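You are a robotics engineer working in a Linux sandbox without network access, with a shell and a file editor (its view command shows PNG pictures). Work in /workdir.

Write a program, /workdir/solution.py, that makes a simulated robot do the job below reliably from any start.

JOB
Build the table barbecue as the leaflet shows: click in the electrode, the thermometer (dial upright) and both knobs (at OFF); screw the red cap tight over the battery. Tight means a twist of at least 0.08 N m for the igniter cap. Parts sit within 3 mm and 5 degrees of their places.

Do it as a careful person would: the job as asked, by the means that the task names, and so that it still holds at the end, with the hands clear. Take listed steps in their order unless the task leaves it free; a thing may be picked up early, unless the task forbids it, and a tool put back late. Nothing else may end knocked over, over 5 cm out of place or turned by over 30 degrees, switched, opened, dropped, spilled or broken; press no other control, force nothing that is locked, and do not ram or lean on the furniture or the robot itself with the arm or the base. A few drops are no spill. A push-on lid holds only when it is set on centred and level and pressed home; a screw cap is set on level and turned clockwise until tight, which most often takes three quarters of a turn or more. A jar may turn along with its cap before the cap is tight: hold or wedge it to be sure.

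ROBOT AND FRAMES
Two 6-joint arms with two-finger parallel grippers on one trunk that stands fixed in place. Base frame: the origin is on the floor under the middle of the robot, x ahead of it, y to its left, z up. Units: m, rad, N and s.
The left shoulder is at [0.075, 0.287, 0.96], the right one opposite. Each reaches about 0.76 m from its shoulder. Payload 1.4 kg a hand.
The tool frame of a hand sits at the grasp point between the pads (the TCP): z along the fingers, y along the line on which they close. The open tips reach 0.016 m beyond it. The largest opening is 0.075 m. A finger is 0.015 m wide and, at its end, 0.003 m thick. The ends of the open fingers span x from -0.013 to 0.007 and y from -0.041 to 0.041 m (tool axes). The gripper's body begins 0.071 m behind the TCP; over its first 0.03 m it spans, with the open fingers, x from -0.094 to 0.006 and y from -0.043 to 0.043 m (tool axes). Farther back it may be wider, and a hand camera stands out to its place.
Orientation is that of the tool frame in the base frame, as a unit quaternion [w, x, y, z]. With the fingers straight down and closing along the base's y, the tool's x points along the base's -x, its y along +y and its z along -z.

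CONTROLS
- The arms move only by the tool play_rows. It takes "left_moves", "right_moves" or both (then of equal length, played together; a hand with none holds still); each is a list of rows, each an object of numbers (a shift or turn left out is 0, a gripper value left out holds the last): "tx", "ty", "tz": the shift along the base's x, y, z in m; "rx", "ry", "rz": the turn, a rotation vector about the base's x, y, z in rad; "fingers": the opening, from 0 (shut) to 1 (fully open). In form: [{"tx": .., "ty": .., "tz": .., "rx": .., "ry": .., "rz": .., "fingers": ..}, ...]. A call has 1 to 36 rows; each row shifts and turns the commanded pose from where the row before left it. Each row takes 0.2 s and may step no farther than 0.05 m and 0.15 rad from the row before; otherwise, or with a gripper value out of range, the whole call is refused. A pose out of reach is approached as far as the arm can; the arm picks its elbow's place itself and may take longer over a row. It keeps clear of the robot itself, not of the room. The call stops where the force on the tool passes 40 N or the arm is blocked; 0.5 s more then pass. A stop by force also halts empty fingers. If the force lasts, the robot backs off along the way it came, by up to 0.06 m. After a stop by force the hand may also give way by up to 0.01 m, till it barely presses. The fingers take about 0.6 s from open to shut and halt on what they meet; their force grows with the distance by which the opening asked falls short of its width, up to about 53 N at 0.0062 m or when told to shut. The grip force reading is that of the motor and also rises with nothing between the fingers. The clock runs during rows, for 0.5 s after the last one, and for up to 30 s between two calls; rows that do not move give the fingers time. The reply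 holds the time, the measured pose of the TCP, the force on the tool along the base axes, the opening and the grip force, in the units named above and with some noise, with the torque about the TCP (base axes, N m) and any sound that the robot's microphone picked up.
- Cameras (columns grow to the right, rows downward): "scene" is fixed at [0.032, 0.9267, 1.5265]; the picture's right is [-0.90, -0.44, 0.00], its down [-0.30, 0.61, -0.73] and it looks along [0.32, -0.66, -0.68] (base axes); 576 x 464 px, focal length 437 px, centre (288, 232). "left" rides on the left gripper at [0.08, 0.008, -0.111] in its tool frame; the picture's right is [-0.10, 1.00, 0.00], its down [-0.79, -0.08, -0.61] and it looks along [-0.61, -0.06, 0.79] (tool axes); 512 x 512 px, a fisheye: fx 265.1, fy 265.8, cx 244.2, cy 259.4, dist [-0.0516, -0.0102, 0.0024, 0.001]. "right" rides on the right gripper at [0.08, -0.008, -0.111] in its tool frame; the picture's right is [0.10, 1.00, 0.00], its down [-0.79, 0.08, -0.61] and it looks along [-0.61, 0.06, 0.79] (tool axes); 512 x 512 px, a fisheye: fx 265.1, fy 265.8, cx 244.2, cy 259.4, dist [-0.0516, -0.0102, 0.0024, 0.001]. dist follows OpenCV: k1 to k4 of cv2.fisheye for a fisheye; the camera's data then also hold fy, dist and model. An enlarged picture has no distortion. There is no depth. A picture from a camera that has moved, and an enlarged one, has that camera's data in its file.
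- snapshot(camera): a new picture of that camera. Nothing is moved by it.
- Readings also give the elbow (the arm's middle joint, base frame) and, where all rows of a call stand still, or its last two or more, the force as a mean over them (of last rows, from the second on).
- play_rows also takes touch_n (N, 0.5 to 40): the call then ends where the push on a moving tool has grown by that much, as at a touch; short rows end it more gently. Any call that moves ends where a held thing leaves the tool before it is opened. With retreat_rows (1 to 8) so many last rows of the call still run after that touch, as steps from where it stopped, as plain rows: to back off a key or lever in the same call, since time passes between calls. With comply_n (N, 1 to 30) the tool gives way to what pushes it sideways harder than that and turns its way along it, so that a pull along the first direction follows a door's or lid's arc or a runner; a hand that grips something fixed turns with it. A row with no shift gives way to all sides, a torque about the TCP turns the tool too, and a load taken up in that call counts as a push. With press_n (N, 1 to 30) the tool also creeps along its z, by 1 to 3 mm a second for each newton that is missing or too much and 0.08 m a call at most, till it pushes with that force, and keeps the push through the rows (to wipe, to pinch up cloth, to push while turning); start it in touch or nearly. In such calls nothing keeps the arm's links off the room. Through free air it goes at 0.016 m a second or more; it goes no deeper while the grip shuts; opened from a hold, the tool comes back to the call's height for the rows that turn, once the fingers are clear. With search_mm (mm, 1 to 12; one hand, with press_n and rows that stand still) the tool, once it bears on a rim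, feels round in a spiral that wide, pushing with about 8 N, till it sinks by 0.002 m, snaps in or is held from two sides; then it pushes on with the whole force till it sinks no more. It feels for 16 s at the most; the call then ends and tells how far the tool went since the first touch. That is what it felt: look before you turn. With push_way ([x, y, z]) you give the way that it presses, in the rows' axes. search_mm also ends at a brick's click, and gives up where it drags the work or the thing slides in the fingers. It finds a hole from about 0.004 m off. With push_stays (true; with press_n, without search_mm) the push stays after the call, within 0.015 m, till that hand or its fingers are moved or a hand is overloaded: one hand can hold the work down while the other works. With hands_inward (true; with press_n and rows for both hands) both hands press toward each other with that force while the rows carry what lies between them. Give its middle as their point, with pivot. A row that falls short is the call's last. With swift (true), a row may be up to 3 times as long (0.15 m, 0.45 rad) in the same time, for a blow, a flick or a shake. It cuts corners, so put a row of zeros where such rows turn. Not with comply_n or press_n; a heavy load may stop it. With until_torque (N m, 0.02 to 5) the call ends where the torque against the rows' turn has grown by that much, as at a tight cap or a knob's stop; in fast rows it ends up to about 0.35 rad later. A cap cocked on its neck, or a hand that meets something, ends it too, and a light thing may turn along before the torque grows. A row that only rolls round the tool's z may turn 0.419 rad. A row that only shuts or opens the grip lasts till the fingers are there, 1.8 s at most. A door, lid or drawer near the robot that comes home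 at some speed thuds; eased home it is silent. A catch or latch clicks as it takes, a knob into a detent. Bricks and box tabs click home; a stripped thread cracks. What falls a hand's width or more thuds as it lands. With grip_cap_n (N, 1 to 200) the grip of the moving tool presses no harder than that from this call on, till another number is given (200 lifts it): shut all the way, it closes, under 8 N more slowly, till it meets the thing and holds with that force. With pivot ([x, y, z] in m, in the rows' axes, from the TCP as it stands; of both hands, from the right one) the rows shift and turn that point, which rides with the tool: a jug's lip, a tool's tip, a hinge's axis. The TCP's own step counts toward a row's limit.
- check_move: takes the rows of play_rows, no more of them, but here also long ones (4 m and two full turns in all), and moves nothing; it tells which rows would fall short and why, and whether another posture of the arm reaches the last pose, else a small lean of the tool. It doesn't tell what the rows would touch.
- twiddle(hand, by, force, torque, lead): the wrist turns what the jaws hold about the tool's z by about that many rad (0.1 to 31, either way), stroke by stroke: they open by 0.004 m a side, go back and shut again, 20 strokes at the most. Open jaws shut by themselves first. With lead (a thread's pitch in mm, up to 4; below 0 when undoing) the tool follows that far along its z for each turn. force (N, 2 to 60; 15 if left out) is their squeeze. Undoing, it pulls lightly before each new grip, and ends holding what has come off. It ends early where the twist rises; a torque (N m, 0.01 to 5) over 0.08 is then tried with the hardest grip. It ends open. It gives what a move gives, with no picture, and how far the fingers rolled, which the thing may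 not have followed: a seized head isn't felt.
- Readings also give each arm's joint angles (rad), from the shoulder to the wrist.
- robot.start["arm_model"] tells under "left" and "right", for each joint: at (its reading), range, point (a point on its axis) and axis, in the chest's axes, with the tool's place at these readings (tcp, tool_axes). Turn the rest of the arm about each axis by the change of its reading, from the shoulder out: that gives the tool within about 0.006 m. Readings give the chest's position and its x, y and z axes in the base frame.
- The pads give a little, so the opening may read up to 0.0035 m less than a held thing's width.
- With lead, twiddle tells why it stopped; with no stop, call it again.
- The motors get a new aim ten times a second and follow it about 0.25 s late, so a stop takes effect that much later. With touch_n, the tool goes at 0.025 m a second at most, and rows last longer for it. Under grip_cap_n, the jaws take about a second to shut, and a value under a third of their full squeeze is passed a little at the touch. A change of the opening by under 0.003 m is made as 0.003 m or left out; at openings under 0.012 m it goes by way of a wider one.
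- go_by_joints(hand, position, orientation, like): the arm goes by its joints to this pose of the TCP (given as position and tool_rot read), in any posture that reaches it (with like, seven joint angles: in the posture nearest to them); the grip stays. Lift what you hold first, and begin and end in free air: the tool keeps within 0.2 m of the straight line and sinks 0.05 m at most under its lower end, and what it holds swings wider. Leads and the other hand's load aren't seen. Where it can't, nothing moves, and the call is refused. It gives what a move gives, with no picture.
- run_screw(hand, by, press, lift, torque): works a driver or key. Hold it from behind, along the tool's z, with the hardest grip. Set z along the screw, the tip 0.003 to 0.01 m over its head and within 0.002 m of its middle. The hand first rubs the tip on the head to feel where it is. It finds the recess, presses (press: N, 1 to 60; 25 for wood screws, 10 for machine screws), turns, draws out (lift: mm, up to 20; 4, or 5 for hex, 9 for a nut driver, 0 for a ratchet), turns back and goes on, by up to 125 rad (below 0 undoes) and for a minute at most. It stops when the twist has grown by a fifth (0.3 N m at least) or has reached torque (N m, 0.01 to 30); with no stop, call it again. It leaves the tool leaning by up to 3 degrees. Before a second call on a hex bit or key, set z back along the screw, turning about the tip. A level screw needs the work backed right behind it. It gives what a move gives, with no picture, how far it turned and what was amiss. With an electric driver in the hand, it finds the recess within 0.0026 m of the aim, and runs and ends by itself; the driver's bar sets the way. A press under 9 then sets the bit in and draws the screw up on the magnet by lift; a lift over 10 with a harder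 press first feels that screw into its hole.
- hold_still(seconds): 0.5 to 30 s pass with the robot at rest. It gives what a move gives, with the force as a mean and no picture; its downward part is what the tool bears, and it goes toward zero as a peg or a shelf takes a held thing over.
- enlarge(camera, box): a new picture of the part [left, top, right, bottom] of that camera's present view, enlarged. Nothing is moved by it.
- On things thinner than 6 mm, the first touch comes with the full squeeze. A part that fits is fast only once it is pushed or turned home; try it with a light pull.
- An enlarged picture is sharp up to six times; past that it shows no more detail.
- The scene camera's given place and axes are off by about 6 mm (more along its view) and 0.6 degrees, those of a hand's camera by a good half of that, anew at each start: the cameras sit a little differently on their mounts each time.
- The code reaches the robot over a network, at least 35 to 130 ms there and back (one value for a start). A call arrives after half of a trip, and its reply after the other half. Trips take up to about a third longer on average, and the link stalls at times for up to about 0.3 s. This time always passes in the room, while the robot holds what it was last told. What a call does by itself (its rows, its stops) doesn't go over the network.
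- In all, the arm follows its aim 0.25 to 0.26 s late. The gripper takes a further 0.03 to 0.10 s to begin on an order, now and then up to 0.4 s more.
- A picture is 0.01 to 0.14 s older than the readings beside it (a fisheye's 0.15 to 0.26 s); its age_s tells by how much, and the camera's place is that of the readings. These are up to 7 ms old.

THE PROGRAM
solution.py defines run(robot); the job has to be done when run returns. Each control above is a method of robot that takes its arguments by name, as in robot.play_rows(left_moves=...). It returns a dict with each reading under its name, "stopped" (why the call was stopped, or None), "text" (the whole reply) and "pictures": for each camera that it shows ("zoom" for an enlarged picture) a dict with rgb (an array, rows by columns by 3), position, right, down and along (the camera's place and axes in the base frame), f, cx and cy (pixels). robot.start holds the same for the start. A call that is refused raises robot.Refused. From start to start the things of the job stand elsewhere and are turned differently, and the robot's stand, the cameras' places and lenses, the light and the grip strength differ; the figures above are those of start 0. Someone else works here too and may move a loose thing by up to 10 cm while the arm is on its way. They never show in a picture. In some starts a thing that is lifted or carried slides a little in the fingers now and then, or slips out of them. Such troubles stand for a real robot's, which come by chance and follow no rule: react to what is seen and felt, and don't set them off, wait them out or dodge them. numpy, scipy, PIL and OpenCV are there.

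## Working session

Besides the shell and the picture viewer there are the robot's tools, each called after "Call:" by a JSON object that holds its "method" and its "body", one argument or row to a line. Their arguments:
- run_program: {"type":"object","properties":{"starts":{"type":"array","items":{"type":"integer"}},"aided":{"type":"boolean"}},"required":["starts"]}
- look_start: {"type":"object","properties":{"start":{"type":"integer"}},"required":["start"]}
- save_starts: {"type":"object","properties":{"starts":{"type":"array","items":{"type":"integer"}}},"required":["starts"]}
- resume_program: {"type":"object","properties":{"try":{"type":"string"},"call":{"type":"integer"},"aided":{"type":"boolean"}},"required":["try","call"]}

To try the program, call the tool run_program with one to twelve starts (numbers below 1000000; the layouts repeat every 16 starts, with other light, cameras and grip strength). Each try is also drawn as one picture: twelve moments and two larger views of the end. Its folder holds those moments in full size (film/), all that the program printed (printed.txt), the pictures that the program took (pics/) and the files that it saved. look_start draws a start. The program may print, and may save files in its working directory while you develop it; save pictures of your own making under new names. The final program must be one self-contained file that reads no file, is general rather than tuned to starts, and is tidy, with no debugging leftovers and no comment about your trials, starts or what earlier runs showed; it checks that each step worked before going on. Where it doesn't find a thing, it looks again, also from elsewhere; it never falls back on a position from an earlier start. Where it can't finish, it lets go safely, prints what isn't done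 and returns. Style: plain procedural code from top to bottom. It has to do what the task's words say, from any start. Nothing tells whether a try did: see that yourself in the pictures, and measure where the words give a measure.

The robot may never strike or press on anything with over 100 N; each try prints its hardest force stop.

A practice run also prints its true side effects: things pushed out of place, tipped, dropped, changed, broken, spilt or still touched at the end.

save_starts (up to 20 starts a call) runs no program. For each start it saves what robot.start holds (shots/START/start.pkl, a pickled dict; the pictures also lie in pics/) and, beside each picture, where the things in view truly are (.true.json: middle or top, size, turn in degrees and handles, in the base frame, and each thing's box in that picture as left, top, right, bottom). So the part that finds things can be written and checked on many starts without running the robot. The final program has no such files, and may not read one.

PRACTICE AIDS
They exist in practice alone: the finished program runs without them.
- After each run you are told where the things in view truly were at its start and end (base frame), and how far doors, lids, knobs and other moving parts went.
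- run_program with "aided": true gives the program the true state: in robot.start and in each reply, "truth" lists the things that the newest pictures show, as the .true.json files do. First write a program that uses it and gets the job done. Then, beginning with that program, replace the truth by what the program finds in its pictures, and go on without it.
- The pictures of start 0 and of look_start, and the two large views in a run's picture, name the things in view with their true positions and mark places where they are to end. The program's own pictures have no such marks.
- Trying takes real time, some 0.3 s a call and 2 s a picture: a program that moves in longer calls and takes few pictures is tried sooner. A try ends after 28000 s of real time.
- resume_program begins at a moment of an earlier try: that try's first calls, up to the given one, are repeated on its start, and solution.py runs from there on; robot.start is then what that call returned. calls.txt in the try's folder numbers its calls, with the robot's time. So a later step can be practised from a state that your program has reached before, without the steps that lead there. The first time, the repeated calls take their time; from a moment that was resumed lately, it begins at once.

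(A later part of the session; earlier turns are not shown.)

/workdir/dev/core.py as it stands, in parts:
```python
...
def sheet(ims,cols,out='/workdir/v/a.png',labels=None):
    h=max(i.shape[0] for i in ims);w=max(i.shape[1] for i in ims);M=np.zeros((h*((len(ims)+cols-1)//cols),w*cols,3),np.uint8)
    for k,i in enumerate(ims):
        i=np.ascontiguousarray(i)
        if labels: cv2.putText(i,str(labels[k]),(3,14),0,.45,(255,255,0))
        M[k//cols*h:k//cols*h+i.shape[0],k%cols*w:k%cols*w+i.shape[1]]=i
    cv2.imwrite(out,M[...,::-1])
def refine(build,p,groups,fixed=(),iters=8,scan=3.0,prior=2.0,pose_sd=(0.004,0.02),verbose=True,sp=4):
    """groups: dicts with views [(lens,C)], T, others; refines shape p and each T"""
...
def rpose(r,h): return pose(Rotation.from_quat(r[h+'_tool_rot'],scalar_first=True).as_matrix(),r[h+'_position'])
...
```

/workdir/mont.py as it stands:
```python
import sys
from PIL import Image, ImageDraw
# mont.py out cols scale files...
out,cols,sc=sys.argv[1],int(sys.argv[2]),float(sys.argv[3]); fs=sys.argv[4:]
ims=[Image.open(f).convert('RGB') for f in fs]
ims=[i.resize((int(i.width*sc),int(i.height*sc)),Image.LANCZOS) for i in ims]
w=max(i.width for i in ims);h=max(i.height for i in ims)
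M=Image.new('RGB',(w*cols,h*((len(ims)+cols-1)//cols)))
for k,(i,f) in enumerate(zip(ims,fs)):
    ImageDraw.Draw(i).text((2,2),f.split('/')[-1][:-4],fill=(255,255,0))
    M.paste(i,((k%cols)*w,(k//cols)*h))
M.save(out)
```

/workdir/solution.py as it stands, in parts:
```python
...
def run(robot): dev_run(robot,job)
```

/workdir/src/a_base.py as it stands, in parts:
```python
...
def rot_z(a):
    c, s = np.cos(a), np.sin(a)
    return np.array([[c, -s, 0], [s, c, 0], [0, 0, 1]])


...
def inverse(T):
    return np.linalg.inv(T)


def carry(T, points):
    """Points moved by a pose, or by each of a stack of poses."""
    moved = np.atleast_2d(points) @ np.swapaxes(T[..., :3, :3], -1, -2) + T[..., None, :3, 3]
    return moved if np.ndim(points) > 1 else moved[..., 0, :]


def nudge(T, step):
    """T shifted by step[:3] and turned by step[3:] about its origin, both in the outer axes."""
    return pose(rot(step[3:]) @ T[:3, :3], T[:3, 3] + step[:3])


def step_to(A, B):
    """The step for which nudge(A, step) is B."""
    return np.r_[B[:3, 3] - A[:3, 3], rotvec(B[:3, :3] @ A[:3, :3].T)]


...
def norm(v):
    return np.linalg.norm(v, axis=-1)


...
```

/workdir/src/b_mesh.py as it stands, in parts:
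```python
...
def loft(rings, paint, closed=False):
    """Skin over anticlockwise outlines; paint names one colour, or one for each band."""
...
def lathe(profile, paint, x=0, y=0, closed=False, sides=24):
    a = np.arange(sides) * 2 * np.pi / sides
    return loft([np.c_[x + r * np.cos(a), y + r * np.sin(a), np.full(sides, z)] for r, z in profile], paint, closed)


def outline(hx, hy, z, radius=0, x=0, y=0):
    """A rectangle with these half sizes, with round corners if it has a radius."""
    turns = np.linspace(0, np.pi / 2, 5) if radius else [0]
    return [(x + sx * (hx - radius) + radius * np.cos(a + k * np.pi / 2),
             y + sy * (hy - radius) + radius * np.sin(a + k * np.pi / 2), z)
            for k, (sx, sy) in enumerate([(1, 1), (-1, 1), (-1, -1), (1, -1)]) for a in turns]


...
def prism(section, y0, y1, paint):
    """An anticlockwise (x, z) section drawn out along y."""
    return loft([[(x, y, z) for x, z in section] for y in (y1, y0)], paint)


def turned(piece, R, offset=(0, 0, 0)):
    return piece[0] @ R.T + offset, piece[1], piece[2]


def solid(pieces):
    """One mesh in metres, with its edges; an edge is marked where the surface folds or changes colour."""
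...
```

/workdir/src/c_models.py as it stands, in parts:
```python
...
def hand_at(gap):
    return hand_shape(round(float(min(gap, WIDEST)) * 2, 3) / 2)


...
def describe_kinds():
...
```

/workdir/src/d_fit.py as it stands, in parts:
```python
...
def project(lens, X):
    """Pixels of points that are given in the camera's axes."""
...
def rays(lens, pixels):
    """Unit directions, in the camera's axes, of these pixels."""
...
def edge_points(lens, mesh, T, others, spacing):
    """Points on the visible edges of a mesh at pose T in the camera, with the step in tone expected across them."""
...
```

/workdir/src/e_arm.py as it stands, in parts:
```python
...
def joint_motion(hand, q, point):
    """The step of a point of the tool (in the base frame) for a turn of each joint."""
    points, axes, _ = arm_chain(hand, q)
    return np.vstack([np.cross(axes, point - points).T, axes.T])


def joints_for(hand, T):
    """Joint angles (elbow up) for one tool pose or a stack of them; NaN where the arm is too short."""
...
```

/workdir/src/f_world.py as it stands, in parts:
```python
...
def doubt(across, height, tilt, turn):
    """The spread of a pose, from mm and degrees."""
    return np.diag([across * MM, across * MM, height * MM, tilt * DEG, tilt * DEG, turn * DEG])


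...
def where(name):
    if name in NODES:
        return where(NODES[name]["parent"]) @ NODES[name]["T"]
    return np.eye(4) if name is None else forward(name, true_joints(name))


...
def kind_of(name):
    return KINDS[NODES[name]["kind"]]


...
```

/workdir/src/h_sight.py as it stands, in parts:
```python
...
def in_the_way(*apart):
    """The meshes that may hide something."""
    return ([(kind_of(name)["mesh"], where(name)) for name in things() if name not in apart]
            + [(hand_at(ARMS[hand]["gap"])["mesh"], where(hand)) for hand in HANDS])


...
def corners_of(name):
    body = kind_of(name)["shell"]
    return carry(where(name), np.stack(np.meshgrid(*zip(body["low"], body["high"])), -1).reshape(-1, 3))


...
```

```bash
cd /workdir && ./lg 027_start6 172 | head -22; ./lg 027_start12 22 | grep -E 'SEAT |TAKE|held|press|heard|stopped|False|LET' | cut -c1-140
```

```text
 172 221 see firebox 172 W True 0.83 205 1.0 1.0 0.1 |0.1 -0.1 0.1
 172 221 SEAT tent 3 believed 0.7 1.7 3.0 |0.3 -0.6 -0.4 true [0.3 -0.6 2.] tilt 0 yaw 0
 172 221 LET_GO tent 3
 173 222 . play l 2 {'grip_cap_n': 200} [437.2 332.9 834.4] F [-2.8 -4. 3.6] g 0.0551 
 174 224 . play l 4 [435.3 333.8 844.2] F [0.3 -0.4 -1.7] g 0.0554 
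 175 227 . play l 12 [437.3 332.9 888.6] F [0.2 0.4 -1.6] g 0.0554 
 176 227 see firebox 176 W True 0.81 432 1.0 0.3 0.7 |0.1 -0.2 -0.1
 176 227 see tent 3 176 W True 0.69 83 0.3 -0.2 -0.6 |1.1 -0.3 0.3
 177 227 see tent 3 177 Z True 0.73 83 0.2 -0.0 -0.5 |0.0 0.1 -0.0
 177 227 SEAT tent 3 believed 0.8 2.1 2.0 |0.4 0.5 -0.1 true [0.3 -0.6 0.] tilt 0 yaw 0
 177 227 SAVE put tent 3 real 129
 177 227 TAKE grate 1 left cost 0.1
 177 227 TRAVEL left [253. 631. 788.] tilt 0
 178 229 . play l 3 [438.3 333.9 948.] F [-1.1 1. -0.6] g 0.0425 
 179 232 . play l 12 [249.1 638.1 789.8] F [-1.9 -2.8 0.3] g 0.0425 
 180 232 see firebox 180 W True 0.67 180 -1.3 0.5 -1.8 |0.2 0.2 -0.1
 180 232 see grate 1 180 W False 0.39 748 0.0 0.0 0.0 |0.0 0.0 -0.0
 181 232 see grate 1 181 Z False 0.36 798 -0.0 0.0 0.0 |-0.0 0.0 -0.0
 181 232 TROUBLE take it is not where it was
 181 232 Traceback (most recent call last):
 File "<string>", line 104, in dev_run
 File "solution.py", line 5, in job
 40 69 held -3.2 -0.1 -2.5 |0.7 -0.9 2.4
 43 77 LOOK_AT_SEAT 
 45 77 SEAT knob 1 believed 0.2 1.2 33.7 |0.4 -0.1 -1.0 true [0.6 0.2 34.] tilt 0 yaw 3
 46 79 LOOK_AT_SEAT 
 48 79 see knob 1 48 Z False 0.42 265 0.0 0.0 -0.0 |-0.0 0.0 -0.0
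 48 79 see knob 1 48 Z False 0.44 266 0.0 0.0 -0.0 |-0.0 0.0 -0.0
 48 79 SEAT knob 1 believed 0.9 0.1 14.2 |0.2 -0.3 -0.5 true [0.8 -1.8 15.] tilt 0 yaw 4
 54 85 LOOK_AT_SEAT 
 56 85 see knob 1 56 Z False 0.43 264 -0.0 0.0 -0.0 |-0.0 0.0 0.0
 56 85 see knob 1 56 Z False 0.44 265 -0.0 0.0 -0.0 |-0.0 0.0 0.0
 56 85 SEAT knob 1 believed -1.2 0.9 14.1 |0.4 0.3 -0.3 true [-2.3 -1. 15.] tilt 0 yaw 4
 61 90 LOOK_AT_SEAT 
 63 90 see knob 1 63 Z False 0.44 267 0.0 -0.0 0.0 |0.0 -0.0 0.0
 63 90 see knob 1 63 Z False 0.43 266 0.0 -0.0 0.0 |0.0 -0.0 0.0
 63 90 SEAT knob 1 believed -1.6 0.3 13.9 |0.4 0.2 -0.4 true [-1.3 -0.9 15.] tilt 0 yaw 4
 72 101 > stopped in row 3 (left hand): the force tip [0.3 0.3 3.] rot [0.2 -0. 0.] z 869.4 F [-2.4 0.7 1.2] 
 72 101 LOOK_AT_SEAT 
 74 101 see knob 1 74 Z False 0.43 268 -0.0 0.0 -0.0 |-0.0 -0.0 0.0
 74 101 see knob 1 74 Z False 0.42 270 -0.0 0.0 -0.0 |-0.0 -0.0 0.0
 74 101 SEAT knob 1 believed -2.0 1.4 8.7 |0.2 0.2 -0.1 true [-2.4 -0. 11.] tilt 0 yaw 4
 75 105 . play l 15 {'press_n': 20, 'push_way': [0, 0, -1]} [331.5 358.5 860.6] F [-1.2 -2.9 18.1] g 0.0335 
 75 105 LOOK_AT_SEAT 
 76 105 see knob 1 76 W False 0.33 249 0.0 0.0 0.0 |-0.0 0.0 -0.0
 77 105 SEAT knob 1 believed -3.8 0.9 8.2 |-4.9 -29.1 2.4 true [-8.4 0.4 -1.] tilt 0 yaw 5
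 77 105 LET_GO knob 1
 82 110 see knob 1 82 Z False 0.31 255 -0.0 0.0 0.0 |0.0 -0.0 0.0
 82 110 SEAT knob 1 believed -3.9 1.5 9.2 |-6.3 -31.7 4.4 true [-7.5 1.5 -6.] tilt 0 yaw 6
 82 110 TAKE knob 2 left cost 0.0
 100 131 see knob 2 100 Z False 0.45 283 -0.0 0.0 -0.0 |-0.0 0.0 0.0
 100 131 see knob 2 100 Z False 0.44 283 -0.0 0.0 -0.0 |-0.0 0.0 0.0
 100 131 held -0.0 0.0 -0.6 |-0.0 -0.5 0.0
 103 138 LOOK_AT_SEAT 
 105 138 see knob 2 105 Z False 0.44 276 0.0 0.0 0.0 |-0.0 0.0 0.0
 105 138 see knob 2 105 Z False 0.44 276 0.0 0.0 0.0 |-0.0 0.0 0.0
 105 138 SEAT knob 2 believed 1.7 1.7 34.3 |1.0 2.3 5.6 true [3.3 0.4 34.] tilt 0 yaw 7
 106 140 LOOK_AT_SEAT 
 108 140 SEAT knob 2 believed 1.8 -0.5 17.1 |0.0 -1.3 3.3 true [2.4 -1.7 16.] tilt 0 yaw 1
 114 146 LOOK_AT_SEAT 
 116 146 SEAT knob 2 believed 0.2 -0.2 14.8 |0.3 0.3 0.2 true [0.2 -0.9 14.] tilt 0 yaw -2
 122 155 > stopped in row 5 (left hand): the force tip [-1.3 -0.4 1.7] rot [0.2 0.1 -0.7] z 857.2 F [0.8 0.3 0.2] 
 122 155 LOOK_AT_SEAT 
 124 155 see knob 2 124 Z False 0.42 274 0.0 0.0 0.0 |-0.0 0.0 0.0
 124 155 see knob 2 124 Z False 0.43 277 0.0 0.0 0.0 |-0.0 0.0 0.0
 124 155 SEAT knob 2 believed 1.2 -0.3 -0.3 |-0.1 0.3 -0.7 true [1.1 0.2 -2.] tilt 0 yaw -3
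 125 159 . play l 15 {'press_n': 20, 'push_way': [0, 0, -1]} [320.2 190.9 853.9] F [1.1 2.6 18.6] g 0.0331 {'heard': 'snap'}
 125 159 LOOK_AT_SEAT 
 127 159 SEAT knob 2 believed 0.5 0.7 -2.8 |2.1 2.0 -0.7 true [1.2 -0.8 -3.] tilt 0 yaw -3
 127 159 LET_GO knob 2
 132 166 SEAT knob 2 believed 0.6 -0.2 -1.7 |1.5 2.1 -2.2 true [1.2 -0.8 -3.] tilt 0 yaw -3
 132 166 TAKE battery right cost 3.3
 149 189 held -6.3 1.1 -1.8 |-1.0 0.2 0.2
 152 200 LOOK_AT_SEAT 
 154 200 SEAT battery believed 1.1 -1.2 49.5 |0.1 -1.2 -0.1 true [3.2 -2.1 49.] tilt 1 yaw 5
 155 202 LOOK_AT_SEAT 
 157 202 SEAT battery believed 1.3 -3.6 41.3 |0.1 0.2 0.2 true [1.2 -2.3 39.] tilt 1 yaw 5
 161 206 LOOK_AT_SEAT 
 163 206 SEAT battery believed -1.2 1.2 40.8 |-0.2 -0.1 -0.2 true [-1.2 2.5 40.] tilt 1 yaw 5
 169 212 LOOK_AT_SEAT 
 171 212 SEAT battery believed -0.4 1.0 40.4 |-0.4 -0.6 -0.4 true [-0.3 2.6 39.] tilt 1 yaw 5
 181 225 > stopped in row 4 (right hand): the force tip [3.5 5.9 11.5] rot [1.9 -0.9 0.4] z 888.4 F [-0.7 -0.7 1.3] 
 181 225 LOOK_AT_SEAT 
 183 225 SEAT battery believed -6.9 3.4 39.9 |0.8 1.8 0.2 true [-5.6 5.4 39.1] tilt 4 yaw 6
 183 225 LET_GO battery
 187 230 see battery 187 W False 0.32 138 0.0 -0.0 -0.0 |0.0 -0.0 -0.0
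 188 230 see battery 188 Z False 0.16 160 0.0 0.0 0.0 |-0.0 -0.0 0.0
 188 230 SEAT battery believed -7.0 3.5 39.9 |0.8 1.8 0.2 true [-25.5 36.1 40.] tilt 90 yaw -18
 188 230 TAKE hood left cost 1.0
 205 253 see hood 205 Z False 0.44 213 0.0 0.0 0.0 |0.0 0.0 0.0
 205 253 held 0.4 3.5 -3.3 |-1.8 0.9 -1.2
 208 259 LOOK_AT_SEAT 
 209 259 SEAT hood believed -7.2 -6.3 21.5 |0.4 3.4 -1.1 true [-6.2 -5.9 11.] tilt 0 yaw -1
 210 261 LOOK_AT_SEAT 
 211 261 SEAT hood believed -2.8 2.4 16.2 |0.4 0.2 0.4 true [-4.9 2.2 13.] tilt 0 yaw 1
 213 264 LOOK_AT_SEAT 
 214 264 SEAT hood believed -0.2 2.1 14.3 |0.2 -0.1 -0.2 true [-3.9 2.3 11.] tilt 0 yaw 1
 217 267 LOOK_AT_SEAT 
 218 267 SEAT hood believed 1.5 0.8 13.2 |0.0 -0.6 0.1 true [-1.7 0.5 10.] tilt 0 yaw 1
 222 273 > stopped in row 6 (left hand): the force tip [-1.8 0.3 0.4] rot [-0.3 0.2 -0.7] z 947.7 F [-2. -0.4 -3.] 
 222 273 LOOK_AT_SEAT 
 223 273 SEAT hood believed 0.4 0.5 1.9 |-0.1 -0.3 -0.4 true [-1.8 1.5 -0.] tilt 0 yaw 0
 223 273 LET_GO hood
 228 278 SEAT hood believed 1.0 1.5 2.4 |1.1 0.3 0.2 true [-0.8 1.6 -0.] tilt 0 yaw 0
 228 278 TAKE thermometer left cost 0.4
 248 302 held -4.1 0.2 -2.9 |0.0 -0.2 0.4
 251 312 LOOK_AT_SEAT 
 252 312 see hood 252 W False 0.43 150 0.0 0.0 0.0 |0.0 -0.0 0.0
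 253 312 see hood 253 Z False 0.29 134 0.0 0.0 -0.0 |0.0 0.0 0.0
 253 312 SEAT thermometer believed -0.5 1.5 39.3 |0.2 -0.3 0.2 true [0.9 0.2 40.] tilt 1 yaw 2
 254 314 LOOK_AT_SEAT 
 255 314 see hood 255 W False 0.43 177 -0.0 0.0 0.0 |-0.0 0.0 0.0
 256 314 see hood 256 Z False 0.38 112 0.0 -0.0 0.0 |-0.0 -0.0 0.0
 256 314 SEAT thermometer believed 0.7 -0.3 27.5 |-0.1 -0.3 -0.2 true [1.1 -1.8 29.] tilt 1 yaw 2
 259 317 LOOK_AT_SEAT 
 260 317 see hood 260 W False 0.42 180 0.0 0.0 0.0 |0.0 0.0 0.0
 261 317 see hood 261 Z False 0.38 103 0.0 -0.0 0.0 |-0.0 -0.0 -0.0
 261 317 SEAT thermometer believed -1.4 1.2 26.0 |0.2 0.2 -0.3 true [-0.1 0.1 27.] tilt 1 yaw 1
 267 323 LOOK_AT_SEAT 
 268 323 see hood 268 W False 0.40 153 -0.0 0.0 0.0 |-0.0 0.0 -0.0
 269 323 see hood 269 Z False 0.30 104 0.0 0.0 0.0 |0.0 0.0 0.0
 269 323 SEAT thermometer believed -2.0 0.3 25.6 |0.0 0.3 0.4 true [1. -0.8 27.] tilt 1 yaw 2
 275 332 > stopped in row 5 (left hand): the force tip [-2.2 0.6 0.5] rot [0.3 0.5 0.2] z 945.4 F [-0.9 -0.2 -0.5] 
 275 332 LOOK_AT_SEAT 
 276 332 see hood 276 W False 0.39 169 0.0 -0.0 0.0 |0.0 -0.0 -0.0
 277 332 see hood 277 Z False 0.40 128 0.0 0.0 -0.0 |0.0 -0.0 0.0
 277 332 SEAT thermometer believed -1.9 -1.5 15.1 |-0.6 0.6 0.3 true [0.1 -1.9 16.] tilt 1 yaw 2
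 278 336 . play l 15 {'press_n': 20, 'push_way': [0, 0, -1]} [407.3 266. 925.7] F [-2.6 2.7 14.9] g 0.0389 {'heard': 'snap'}
 278 336 LOOK_AT_SEAT 
 279 336 see hood 279 W False 0.40 177 0.0 -0.0 0.0 |0.0 -0.0 -0.0
 280 336 SEAT thermometer believed -1.4 -2.7 -2.4 |-1.6 0.5 0.4 true [0.3 -1.7 1.] tilt 0 yaw 2
 280 336 LET_GO thermometer
 284 342 see firebox 284 W False 0.42 148 0.0 0.0 0.0 |0.0 -0.0 0.0
 285 342 SEAT thermometer believed -1.6 -2.4 -0.5 |-1.4 0.2 0.3 true [0.3 -1.7 1.] tilt 0 yaw 2
```

```bash
cd /workdir && cat > dev/sv.py <<'E'
exec(open('/workdir/dev/core.py').read())
def servo(run):
    rec=pickle.load(open(glob.glob(f'/workdir/runs/{run}*')[0]+'/rec.pkl','rb'));st=pickle.load(open(f"/workdir/shots/{int(run.split('start')[1])%16}/start.pkl",'rb'))
    cmd={h:rpose(st,h) for h in HANDS};out=[];last={h:None for h in HANDS}
    for n,name,k,r in rec:
        if name!='play_rows': continue
        h='left' if 'left_moves' in k else 'right';c0=cmd[h]
        for row in k[h+'_moves']: cmd[h]=nudge(cmd[h],np.array([row.get(a,0) for a in('tx','ty','tz','rx','ry','rz')]))
        T=rpose(r,h);q=joints_for(h,T);qc=joints_for(h,cmd[h]);J=joint_motion(h,q,T[:3,3])
        tau=J.T@np.r_[r.get(h+'_mean force',r[h+'_force']),r[h+'_wrist_torque']]
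        if last[h] is not None: out.append(dict(n=n,h=h,dc=(qc-joints_for(h,c0))/DEG,dq=(q-last[h])/DEG,d=(qc-q)/DEG,tau=tau,stop=r['stopped'],k=k,q=q,enc=np.delete(r[h+'_joint angles'],2),r=r))
        last[h]=q
        if r['stopped'] or 'press_n' in k: cmd[h]=T
    return out
if __name__=='__main__':
    f=lambda v,p=2:' '.join(f'{x:5.{p}f}' for x in v)
    for o in servo(sys.argv[1]):
        if int(sys.argv[2])<=o['n']<=int(sys.argv[3]): print(o['n'],'dc',f(o['dc']),'dq',f(o['dq']),'tau',f(o['tau']),'S'*bool(o['stop']))
E
python dev/sv.py 027_start12 46 72; python dev/sv.py 027_start12 155 181;  ./lg 027_start12 157 181 | grep -v see
```

```text
46 dc  0.15  2.01  2.47 -4.11  0.21  1.87 dq  0.05  1.96  2.65 -4.29  0.02  0.70 tau -0.00 -0.21 -0.20  0.02  0.07 -0.02 
49 dc  0.02 -0.36 -0.05  0.00  0.27  0.45 dq  0.20 -0.11  0.01 -0.15  0.07  0.69 tau -0.27 -0.03 -0.47 -0.36  0.20 -0.07 
50 dc -0.44  0.36 -0.11  0.00  0.27 -1.22 dq -0.63  0.20 -0.12  0.09  0.00 -0.31 tau -0.07  0.08  0.29  0.20  0.02  0.07 
51 dc  0.18 -0.00 -0.08 -0.00  0.26 -0.19 dq  0.29 -0.06  0.08 -0.18  0.15 -0.20 tau -0.18 -0.09 -0.09  0.00  0.11  0.02 
52 dc -0.16 -0.33  0.00 -0.00  0.13 -0.03 dq -0.19  0.09 -0.21  0.05 -0.09 -0.03 tau -0.09  0.03  0.24  0.20 -0.01  0.06 
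53 dc  0.11 -0.11  0.18 -0.00  0.19 -0.02 dq -0.09 -0.02 -0.03  0.05 -0.00 -0.25 tau  0.36 -0.01  0.04  0.04 -0.30  0.04 
54 dc  0.12 -0.08  0.15 -0.00  0.19 -0.00 dq  0.35 -0.10  0.18 -0.01  0.25  0.03 tau -0.03 -0.24 -0.79 -0.54  0.02 -0.06 
57 dc  0.17 -0.40  0.26  0.00  0.00  0.00 dq  0.17 -0.11  0.15 -0.06  0.32  0.01 tau  0.16 -0.21 -0.65 -0.42 -0.07 -0.06 
58 dc -0.24 -0.10 -0.01  0.00 -0.00 -0.00 dq -0.11 -0.10 -0.09  0.11 -0.09  0.05 tau  0.03  0.32 -0.01 -0.25 -0.09 -0.05 
59 dc -0.13  0.30 -0.06 -0.00  0.00  0.00 dq -0.04  0.02  0.12 -0.06  0.08 -0.04 tau -0.08  0.02 -0.42 -0.38  0.02 -0.07 
60 dc -0.05 -0.01 -0.06 -0.00 -0.00  0.00 dq -0.11  0.01 -0.01  0.00 -0.00  0.06 tau  0.06  0.15  0.03 -0.11 -0.11 -0.03 
61 dc  0.10 -0.01 -0.06 -0.00 -0.00  0.00 dq  0.06  0.01 -0.01  0.00 -0.00 -0.10 tau -0.09  0.18  0.60  0.40 -0.02  0.10 
64 dc  0.26 -0.56  0.16  0.01  0.00  1.28 dq -0.06 -0.57  0.11 -0.10 -0.11  0.10 tau  0.25 -0.01 -0.57 -0.50 -0.13 -0.09 
65 dc -0.13  0.59 -0.14 -0.00  0.02  0.21 dq -0.01  0.26 -0.12  0.18  0.02  0.47 tau  0.04 -0.05 -0.05 -0.00 -0.00 -0.04 
66 dc -0.05  0.26 -0.16 -0.00  0.00  0.00 dq -0.04 -0.01  0.15 -0.23  0.08  0.13 tau -0.04 -0.08  0.17  0.25  0.01 -0.00 
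67 dc  0.09  0.14 -0.12  0.00  0.00  0.00 dq  0.02  0.11 -0.13  0.11 -0.08  0.02 tau -0.07  0.32  0.54  0.28 -0.05  0.03 
68 dc -0.09  0.08 -0.05 -0.01  0.00 -1.09 dq -0.02  0.38 -0.02 -0.04  0.01 -0.18 tau -0.13  0.19  0.77  0.52 -0.04  0.14 
69 dc -0.01 -0.50 -0.02 -0.00 -0.00 -0.16 dq -0.14 -0.08 -0.24 -0.01 -0.02 -0.30 tau -0.15  0.35  0.12 -0.17 -0.00  0.02 
70 dc  0.18  0.80  0.13 -0.11 -0.00 -0.00 dq  0.23  0.25  0.12 -0.05  0.02 -0.01 tau -0.20  0.28  0.38  0.13  0.06  0.03 
71 dc -0.16  0.60  0.34 -0.75  0.00  0.00 dq -0.03  0.63  0.16 -0.63  0.01  0.05 tau  0.13 -0.16 -0.32 -0.13 -0.08 -0.01 
72 dc -0.05  0.29  0.56 -0.80  0.00 -0.00 dq  0.01  0.01  0.15 -0.17  0.16  0.17 tau -0.33 -0.11  0.55  0.55  0.20  0.12 S
155 dc -0.27 -0.34  2.85 -3.79 -0.60  0.97 dq -0.20 -0.06  2.75 -4.12 -0.65  0.09 tau  0.31 -0.33 -0.53 -0.33 -0.10 -0.01 
158 dc -0.20  0.67 -0.62 -0.00  0.00  0.00 dq -0.26  0.17 -0.12 -0.01 -0.28  0.03 tau  0.20 -0.59 -0.27 -0.00 -0.01  0.03 
159 dc -0.09  0.71 -1.39  1.66  0.00 -0.00 dq -0.06  0.82 -1.52  0.40  0.02 -0.03 tau -0.05  1.07  1.71  1.12  0.04 -0.04 
160 dc -0.04  0.08 -0.17  0.67  0.00 -0.00 dq -0.07 -0.03  0.22  0.24  0.12  0.02 tau  0.36  0.39  1.11  0.83 -0.02 -0.03 
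161 dc  0.11  0.11 -0.36  0.47  0.00 -0.00 dq  0.03  0.08 -0.16  0.19 -0.08 -0.04 tau  0.30  0.34  0.62  0.43 -0.08 -0.02 
164 dc  0.06 -0.51  0.39 -0.00  0.00  0.00 dq  0.15 -0.14  0.09  0.23  0.09  0.01 tau  0.02  0.76  0.83  0.47  0.00 -0.01 
165 dc -0.14 -0.00  0.02 -0.00 -0.01 -0.00 dq -0.16 -0.06  0.13 -0.04  0.02 -0.05 tau  0.56 -0.01 -0.67 -0.61 -0.14  0.05 
166 dc  0.11  0.04 -0.10  0.00 -0.02 -0.00 dq  0.14  0.05 -0.20  0.27 -0.00  0.04 tau  0.02  0.58  0.91  0.59  0.03  0.00 
167 dc -0.12  0.34 -0.11 -0.00 -0.02 -0.00 dq -0.16  0.13 -0.14  0.11 -0.12  0.07 tau -0.05  0.75  1.09  0.70  0.07 -0.04 
168 dc  0.10  0.00 -0.08  0.00 -0.00  0.00 dq  0.19 -0.06  0.09 -0.28  0.11 -0.04 tau -0.52  0.09  0.62  0.50  0.18 -0.07 
169 dc -0.15 -0.02  0.09 -0.00 -0.02 -0.00 dq -0.16 -0.09  0.19 -0.12 -0.07 -0.02 tau  0.05 -0.08 -0.46 -0.40 -0.02  0.02 
172 dc  0.09 -0.98  1.57 -2.07 -0.10  0.00 dq -0.01  0.03  0.41  0.08 -0.32  0.16 tau  0.52  0.99  0.57  0.18 -0.13  0.03 
173 dc -0.01 -0.45  0.65 -1.06 -0.03 -1.21 dq  0.05 -0.67  0.96 -1.05 -0.02 -0.32 tau  0.57  0.29 -0.78 -0.75 -0.19  0.09 
174 dc -0.10  0.34 -0.11 -0.28 -0.00 -0.17 dq -0.04  0.08 -0.00 -0.37  0.09 -0.27 tau  0.18  0.06 -0.02 -0.02 -0.10  0.04 
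175 dc  0.08  0.02 -0.07  0.00 -0.00 -0.00 dq  0.06 -0.03 -0.02 -0.14  0.00 -0.01 tau  0.16  0.83  1.05  0.66 -0.06  0.02 
176 dc -0.09  0.01  0.08 -0.00  0.00  0.00 dq -0.14  0.01 -0.09  0.16 -0.16 -0.06 tau  0.43 -0.46 -0.92 -0.64 -0.14  0.10 
177 dc  0.11  0.04  0.01 -0.02 -0.00 -0.00 dq  0.11  0.06 -0.14  0.19  0.18  0.09 tau -0.02 -0.04 -0.60 -0.50 -0.01  0.02 
178 dc -0.00  0.17  0.46 -0.70 -0.00  0.00 dq -0.05  0.05  0.46 -1.00 -0.02 -0.07 tau -0.39 -0.75 -0.72 -0.36  0.09 -0.01 
179 dc  0.05  0.34  0.34 -0.28  0.00 -0.00 dq  0.01  0.06  0.58 -1.36 -0.14 -0.14 tau  0.19 -1.22 -0.58 -0.09 -0.02  0.04 
180 dc  0.01  0.34  0.55  0.00  0.00 -0.00 dq  0.03 -0.04  0.82 -1.61  0.07 -0.23 tau -0.08 -2.38 -1.41 -0.47  0.01 -0.02 
181 dc -0.10  0.86 -0.52  2.17 -0.06  1.20 dq -0.08 -0.01 -0.18 -0.04 -0.13  0.08 tau  0.18 -0.65 -0.23  0.03 -0.02  0.01 S
 157 202 SEAT battery believed 1.3 -3.6 41.3 |0.1 0.2 0.2 true [1.2 -2.3 39.] tilt 1 yaw 5
 158 203 > tip [-1.9 -1.1 0.8] rot [0.5 0. 0.2] z 889.8 F [-0.6 -0.3 1.2] 
 159 204 > tip [0.6 2.5 2.] rot [0.7 -0.1 0.1] z 890.9 F [-2.2 -4.6 -1.2] 
 160 205 > tip [0.8 0.1 -0.] rot [0.3 0. -0.1] z 889.1 F [-2.5 -3.6 -0.1] 
 161 206 > tip [0.2 0.3 -0.3] rot [0.2 0.1 0.1] z 888.8 F [-1.3 -1.6 -0.3] 
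 161 206 home 3.8 -> 0.3 0.3 0.1 -0.3 |0.2 0.1 0.1
 161 206 LOOK_AT_SEAT 
 163 206 SEAT battery believed -1.2 1.2 40.8 |-0.2 -0.1 -0.2 true [-1.2 2.5 40.] tilt 1 yaw 5
 164 208 > tip [-0.9 0.6 0.1] rot [-0.1 0.3 -0.1] z 889.4 F [-0.8 -1.5 -1.1] 
 165 209 > tip [0.6 -0.6 -0.1] rot [-0.2 0.2 -0.2] z 889.2 F [0.6 3.3 -0.5] 
 166 210 > tip [-0.9 -0.1 0.1] rot [-0.3 0.3 -0.1] z 889.3 F [-1.3 -2.4 -0.7] 
 167 210 > tip [0.2 -0.7 -0.7] rot [-0.3 0.5 -0.2] z 888.6 F [-1.3 -2.7 -0.9] 
 168 212 > tip [-0.9 0.7 0.1] rot [-0.2 0.3 -0.1] z 889.3 F [-0.5 -2.9 0.2] 
 169 212 > tip [0.3 -0.2 0.1] rot [-0.1 0.3 -0.2] z 889.3 F [0.8 1.8 -0.2] 
 169 212 home 1.7 -> 0.4 0.6 -0.1 0.2 |-0.1 0.3 -0.2
 169 212 LOOK_AT_SEAT 
 171 212 SEAT battery believed -0.4 1.0 40.4 |-0.4 -0.6 -0.4 true [-0.3 2.6 39.] tilt 1 yaw 5
 172 214 > tip [-1.5 -1.7 -4.] rot [-0.7 0.9 -0.2] z 885.4 F [-0.6 0.8 -1.7] 
 173 215 > tip [-1.5 -1.1 -0.6] rot [-0.1 0.4 0.] z 888.7 F [1.3 4.8 -1.1] 
 174 216 > tip [0.1 -0.5 -0.4] rot [-0. 0.1 0.1] z 888.8 F [-0.1 0.4 -0.1] 
 175 217 > tip [-0.2 0.4 0.5] rot [0.1 0. 0.2] z 889.7 F [-1.3 -2. -1.] 
 176 218 > tip [0.7 -0.2 0.6] rot [0.1 0.1 0.2] z 889.8 F [0.7 3.1 0.4] 
 177 219 > tip [-0.1 -0.1 0.4] rot [-0. 0.1 0.1] z 889.6 F [1.3 2.6 -0.3] 
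 177 219 home 1.2 -> 0.2 0.0 -0.1 0.4 |-0.0 0.1 0.1
 178 220 > tip [1.1 1. 2.2] rot [0.4 -0.1 0.1] z 888.6 F [1.1 0.8 1.2] 
 179 222 > tip [1.6 3.2 4.5] rot [1. -0.4 0.3] z 887.7 F [-0.8 -0.8 2.3] 
 180 224 > tip [2.7 5. 7.] rot [1.6 -0.9 0.4] z 886.9 F [-0.2 -0.9 4.1] 
 181 225 > stopped in row 4 (right hand): the force tip [3.5 5.9 11.5] rot [1.9 -0.9 0.4] z 888.4 F [-0.7 -0.7 1.3] 
 181 225 LOOK_AT_SEAT 
```

```bash
cd /workdir && python mont.py v/a.png 3 0.9 runs/027_start6/ov/0181.png runs/027_start12/ov/0205.png runs/027_start12/ov/0261.png runs/027_start12/ov/0171.png runs/027_start12/ov/0116.png runs/027_start12/ov/0132.png
```

```text
(no output)
```

View /workdir/v/a.png

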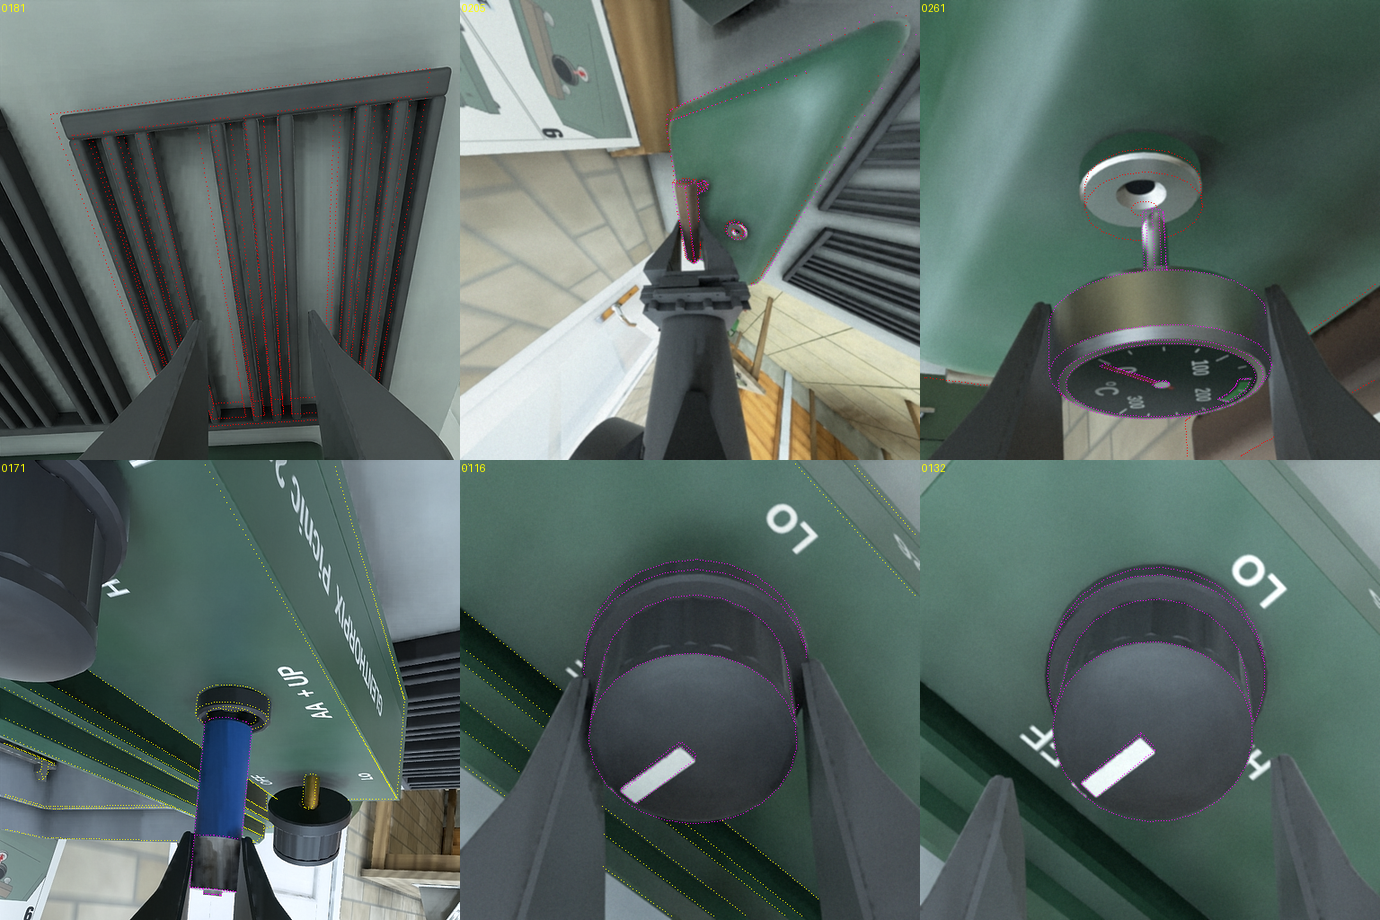

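```bash
cd /workdir && cat >> dev/core.py <<'E'
def load_ov(run,n):
    l,st=pickle.load(open(glob.glob(f'/workdir/runs/{run}*')[0]+f'/ov/{n:04d}.pkl','rb'))
    for k,v in pickle.loads(st).items(): globals()[k].update(v)
    return l,where(l['hand']+' camera')
def crop_of(l,C,name_or_pts,bodies=(),size=600,gamma=.7,pad=8):
    u=project(l,carry(inverse(C),corners_of(name_or_pts) if isinstance(name_or_pts,str) else name_or_pts));m=(u.max(0)+u.min(0))/2;h=np.ptp(u,axis=0).max()/2+pad;s=size/2/h
    im=cv2.warpAffine(l['rgb'],np.array([[s,0,size/2-s*m[0]+s/2-.5],[0,s,size/2-s*m[1]+s/2-.5]]),(size,size),flags=cv2.INTER_CUBIC);im=(255*(im/255)**gamma).astype(np.uint8);B=inverse(C)
    for i,(ms,T) in enumerate(bodies):
        e=edge_points(l,ms,B@T,[(a,B@S) for j,(a,S) in enumerate(bodies) if j!=i],max(5/s,1))
        for x,y in ((e['pixel']-m)*s+size/2).astype(int):
            if 0<x<size and 0<y<size: im[y-1:y+1,x-1:x+1]=(255,0,255)
    return im
E
cat > /tmp/a.py <<'E'
exec(open('/workdir/dev/core.py').read())
describe_kinds();ims=[]
for run,n,nm in [('027_start12',5,'hood'),('027_start12',9,'hood'),('027_start12',228,'hood'),('027_start12',276,'hood'),('027_start12',193,'hood'),('027_start6',181,'grate 1')]:
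    try: l,C=load_ov(run,n)
    except Exception as e: print(e);continue
    r=fit([(l,C)],kind_of(nm)['mesh'],where(nm),doubt(4,2,.5,2),in_the_way(nm),5);print(r['score'])
    ims.append(crop_of(l,C,rays(l,np.array([[30,30],[482,482.]]))@C[:3,:3].T+C[:3,3] if n>100 else nm,[(kind_of(nm)['mesh'],r['T'])],620))
sheet(ims,3)
E
python /tmp/a.py; ls runs/027_start12/ov/*.png | sed 's/.*0\([0-9]*\).png/\1/' | tr '\n' ' '
```

```text
0.5357319786049143
0.5953641481551327
0.5308938601330598
0.3923199592286001
0.5182024751602553
0.5956360059280366
5 7 9 11 16 18  25 26  36  44 45 47 48 55 56 62 63 73 74 76 77 81 82 86 87  96  4 5 7 8 115 116 123 124 126 127 131 132 135 136 139 145 149 153 154 156 157 162 163  171 182 183 187 188 193 194 196 1 5 9 211 214 218 223 227 228 233 234 237 244 248 252 253 255 256  261 268 269 276 277 279  284 285 
```

View /workdir/v/a.png

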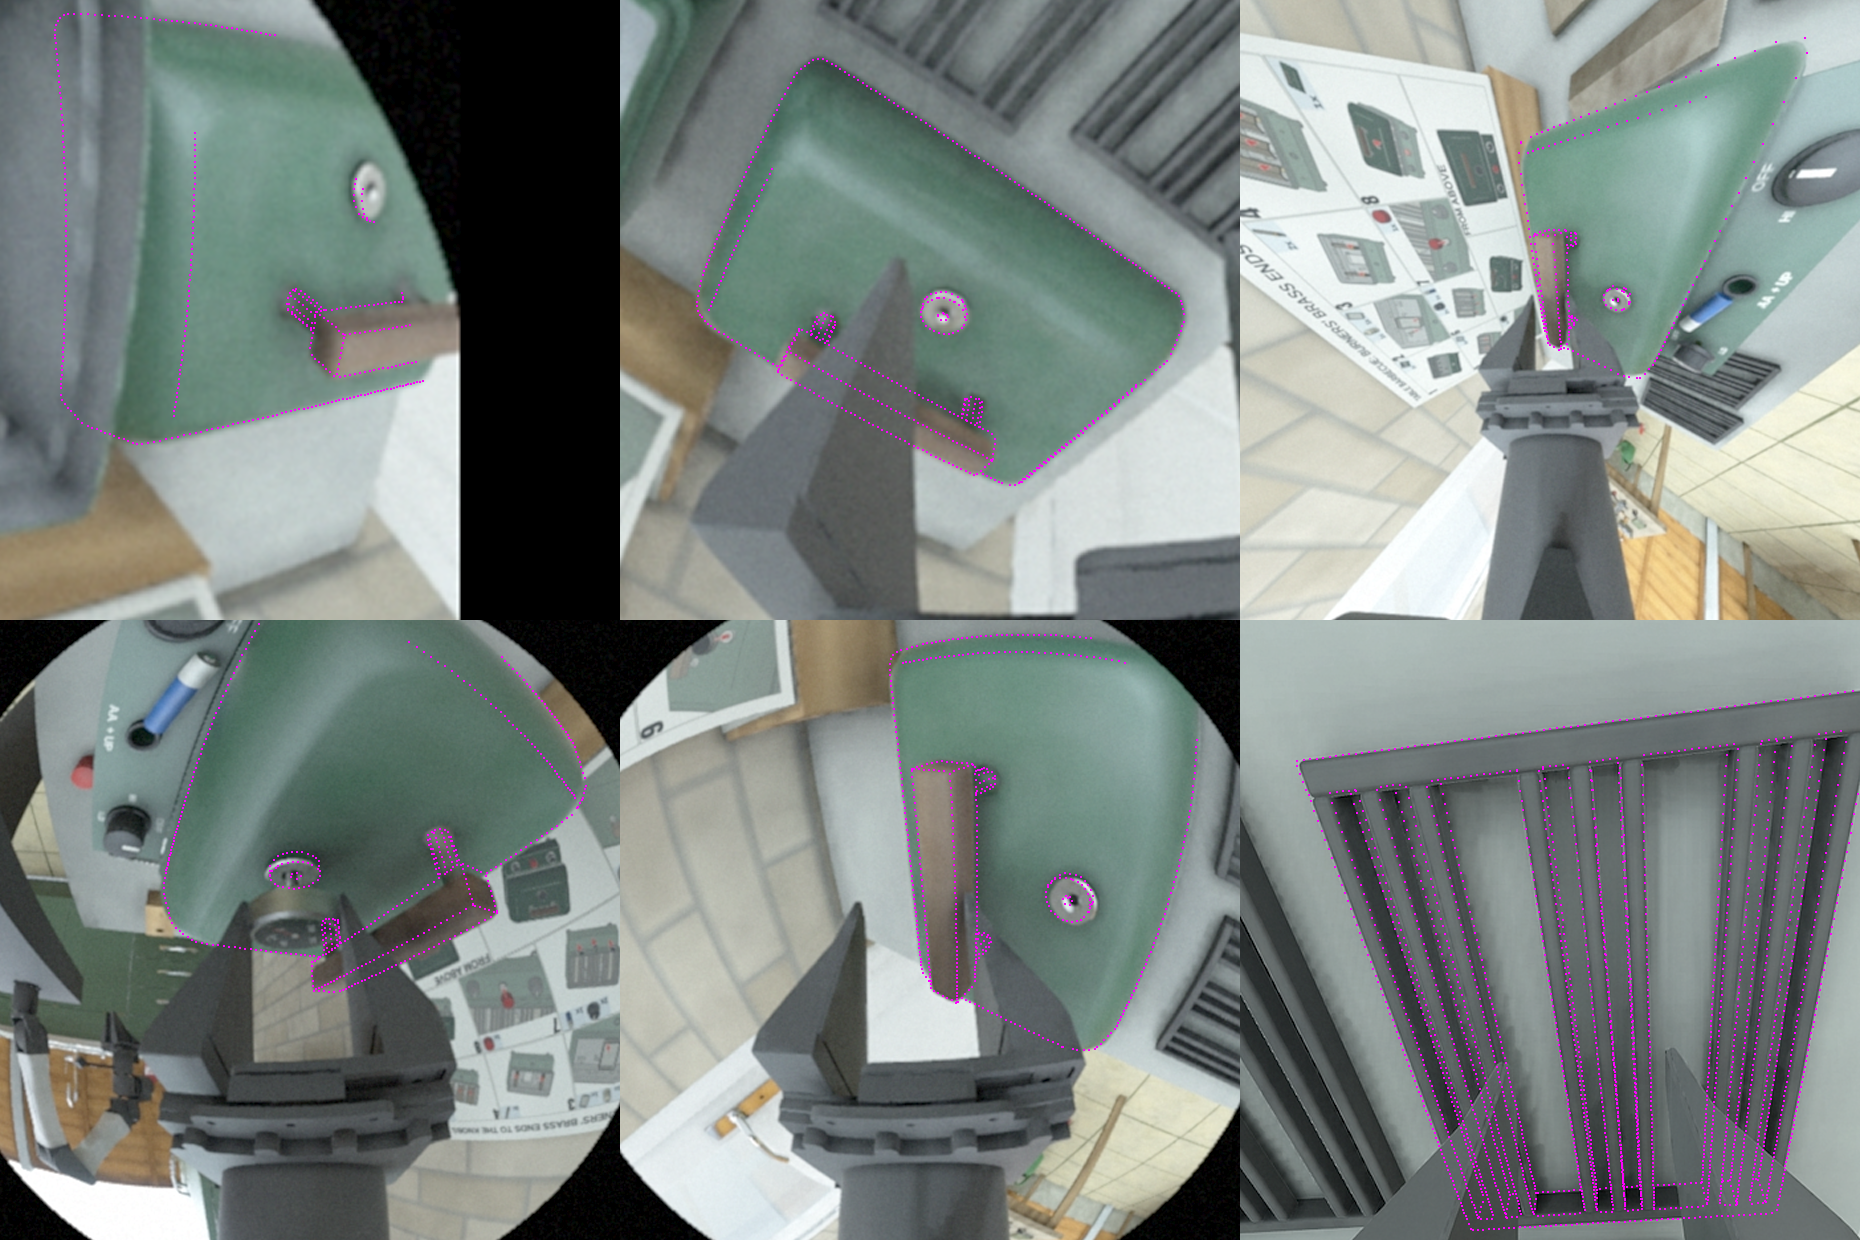

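```bash
cd /workdir && cat > dev/r1.py <<'E'
exec(open('/workdir/dev/core.py').read())
describe_kinds()
def hood(p):
    dome=loft([outline(p['x0'],p['y0'],0,p['r0'])]+[outline(p['x0']-p[f'i{k}'],p['y0']-p[f'i{k}']*p['ky'],z,p['r0']+p['dr']*k/5) for k,z in ((1,16),(2,36),(3,49),(4,57))]+[outline(p['x0']-p['i5'],p['y0']-p['i5']*p['ky'],p['top']-1.5,p['r0']+p['dr']),outline(p['x0']-p['i5']-10,p['y0']-p['i5']*p['ky']-10,p['top'],p['r0']+p['dr'])],'green')
    g=lathe([(p['gr'],p['top']),(p['gr'],p['g1']),(p['gr2'],p['g2']),(p['cs'],p['g2']),(p['hole'],p['g3']),(p['hole']-.01,p['g3'])],['green','steel','steel','steel','black'],0,p['gy'],sides=24)
    sec=[(x,z) for x,z,_ in outline(p['hw'],p['hh'],0,p['hr'],p['hy'],p['hz'])]
    h=turned(prism(sec,-p['hl'],p['hl'],'wood'),rot_z(np.pi/2))
    return solid([dome,g,h]+[lathe([(p['pr'],p['top']),(p['pr'],p['hz']-p['hh'])],'steel',s*p['px'],p['hy'],sides=16) for s in(-1,1)])
P=dict(x0=134.5,y0=89.5,r0=12,dr=2,ky=1,i1=.5,i2=5,i3=10,i4=16,i5=24,top=63.7,gr=11.7,g1=68,gr2=10.8,g2=69,cs=4.4,hole=2.6,g3=66.5,gy=-36.4,hw=9,hh=9,hr=3,hy=12,hz=97,hl=61,pr=5.5,px=49)
G=[]
for f in sorted(glob.glob('dev/cal*.pkl')):
    c=pickle.load(open(f,'rb'));T=c['things']['hood'][1]
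    for v in c['views'][:5]:
        if norm(v['C'][:3,3]-T[:3,3])<.42:
            oth=[(KINDS['firebox']['mesh'],c['things']['firebox'][1])]+[(hand_at(g)['mesh'],S) for g,S in v['hands']]
            r=fit([(v['lens'],v['C'])],KINDS['hood']['mesh'],T,doubt(2,1,.3,1),oth,4)
            if r['count']>150 and r['score']>.45: G.append(dict(views=[(v['lens'],v['C'])],T=r['T'],others=oth,W=np.diag(1/np.diag(doubt(3,.3,.1,1))**2)))
print(len(G))
for ns in [(193,),(196,),(227,),(252,253),(255,256),(260,261),(268,269),(276,277),(284,)]:
    vs=[load_ov('027_start12',n) for n in ns];oth=in_the_way('hood')
    r=fit(vs,hood(P),where('hood'),doubt(3,2,.5,1),oth,5);print(ns,round(r['score'],2),step_to(where('hood'),r['T'])[:3]*1000)
    G.append(dict(views=vs,T=r['T'],others=oth,W=np.diag(1/np.diag(doubt(3,1,.3,1))**2)))
P=refine(hood,P,G,iters=8,scan=2,fixed=('g3',))
print([round(g['score'],2) for g in G])
ims=[]
for g in (G[3],G[-9],G[-5]): l,C=g['views'][0];ims.append(crop_of(l,C,carry(g['T'],np.array([(x,y,0.03) for x in(-.14,.14) for y in(-.1,.1)])),[(hood(P),g['T'])],600))
for g in G[-6:-3]: l,C=g['views'][1];ims.append(crop_of(l,C,carry(g['T'],np.array([(x,y-.036,0.068) for x in(-.012,.012) for y in(-.012,.012)])),[(hood(P),g['T'])],400))
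sheet(ims,3)
E
python dev/r1.py
```

```text
19
(193,) 0.53 [ 1.3572 -1.8    -0.0326]
(196,) 0.54 [-0.7626 -0.6877 -1.1354]
(227,) 0.58 [ 0.8093 -0.7862  1.8205]
(252, 253) 0.41 [-2.6007  3.8863  0.0625]
(255, 256) 0.41 [-1.5039  1.6912 -1.2936]
(260, 261) 0.44 [-3.4487  4.349  -0.3615]
(268, 269) 0.44 [-2.9996  4.3624 -1.4522]
(276, 277) 0.39 [-2.3426  2.9801 -1.7887]
(284,) 0.49 [-0.4191  0.7274 -0.5326]
0 0.661 0.52 2.19 | 1 0.678 0.54 2.12 | 2 0.62 0.52 1.45 | Traceback (most recent call last):
  File "/workdir/dev/r1.py", line 23, in <module>
    P=refine(hood,P,G,iters=8,scan=2,fixed=('g3',))
  File "<string>", line 28, in refine
ValueError: operands could not be broadcast together with shapes (388,3) (356,3) 
```

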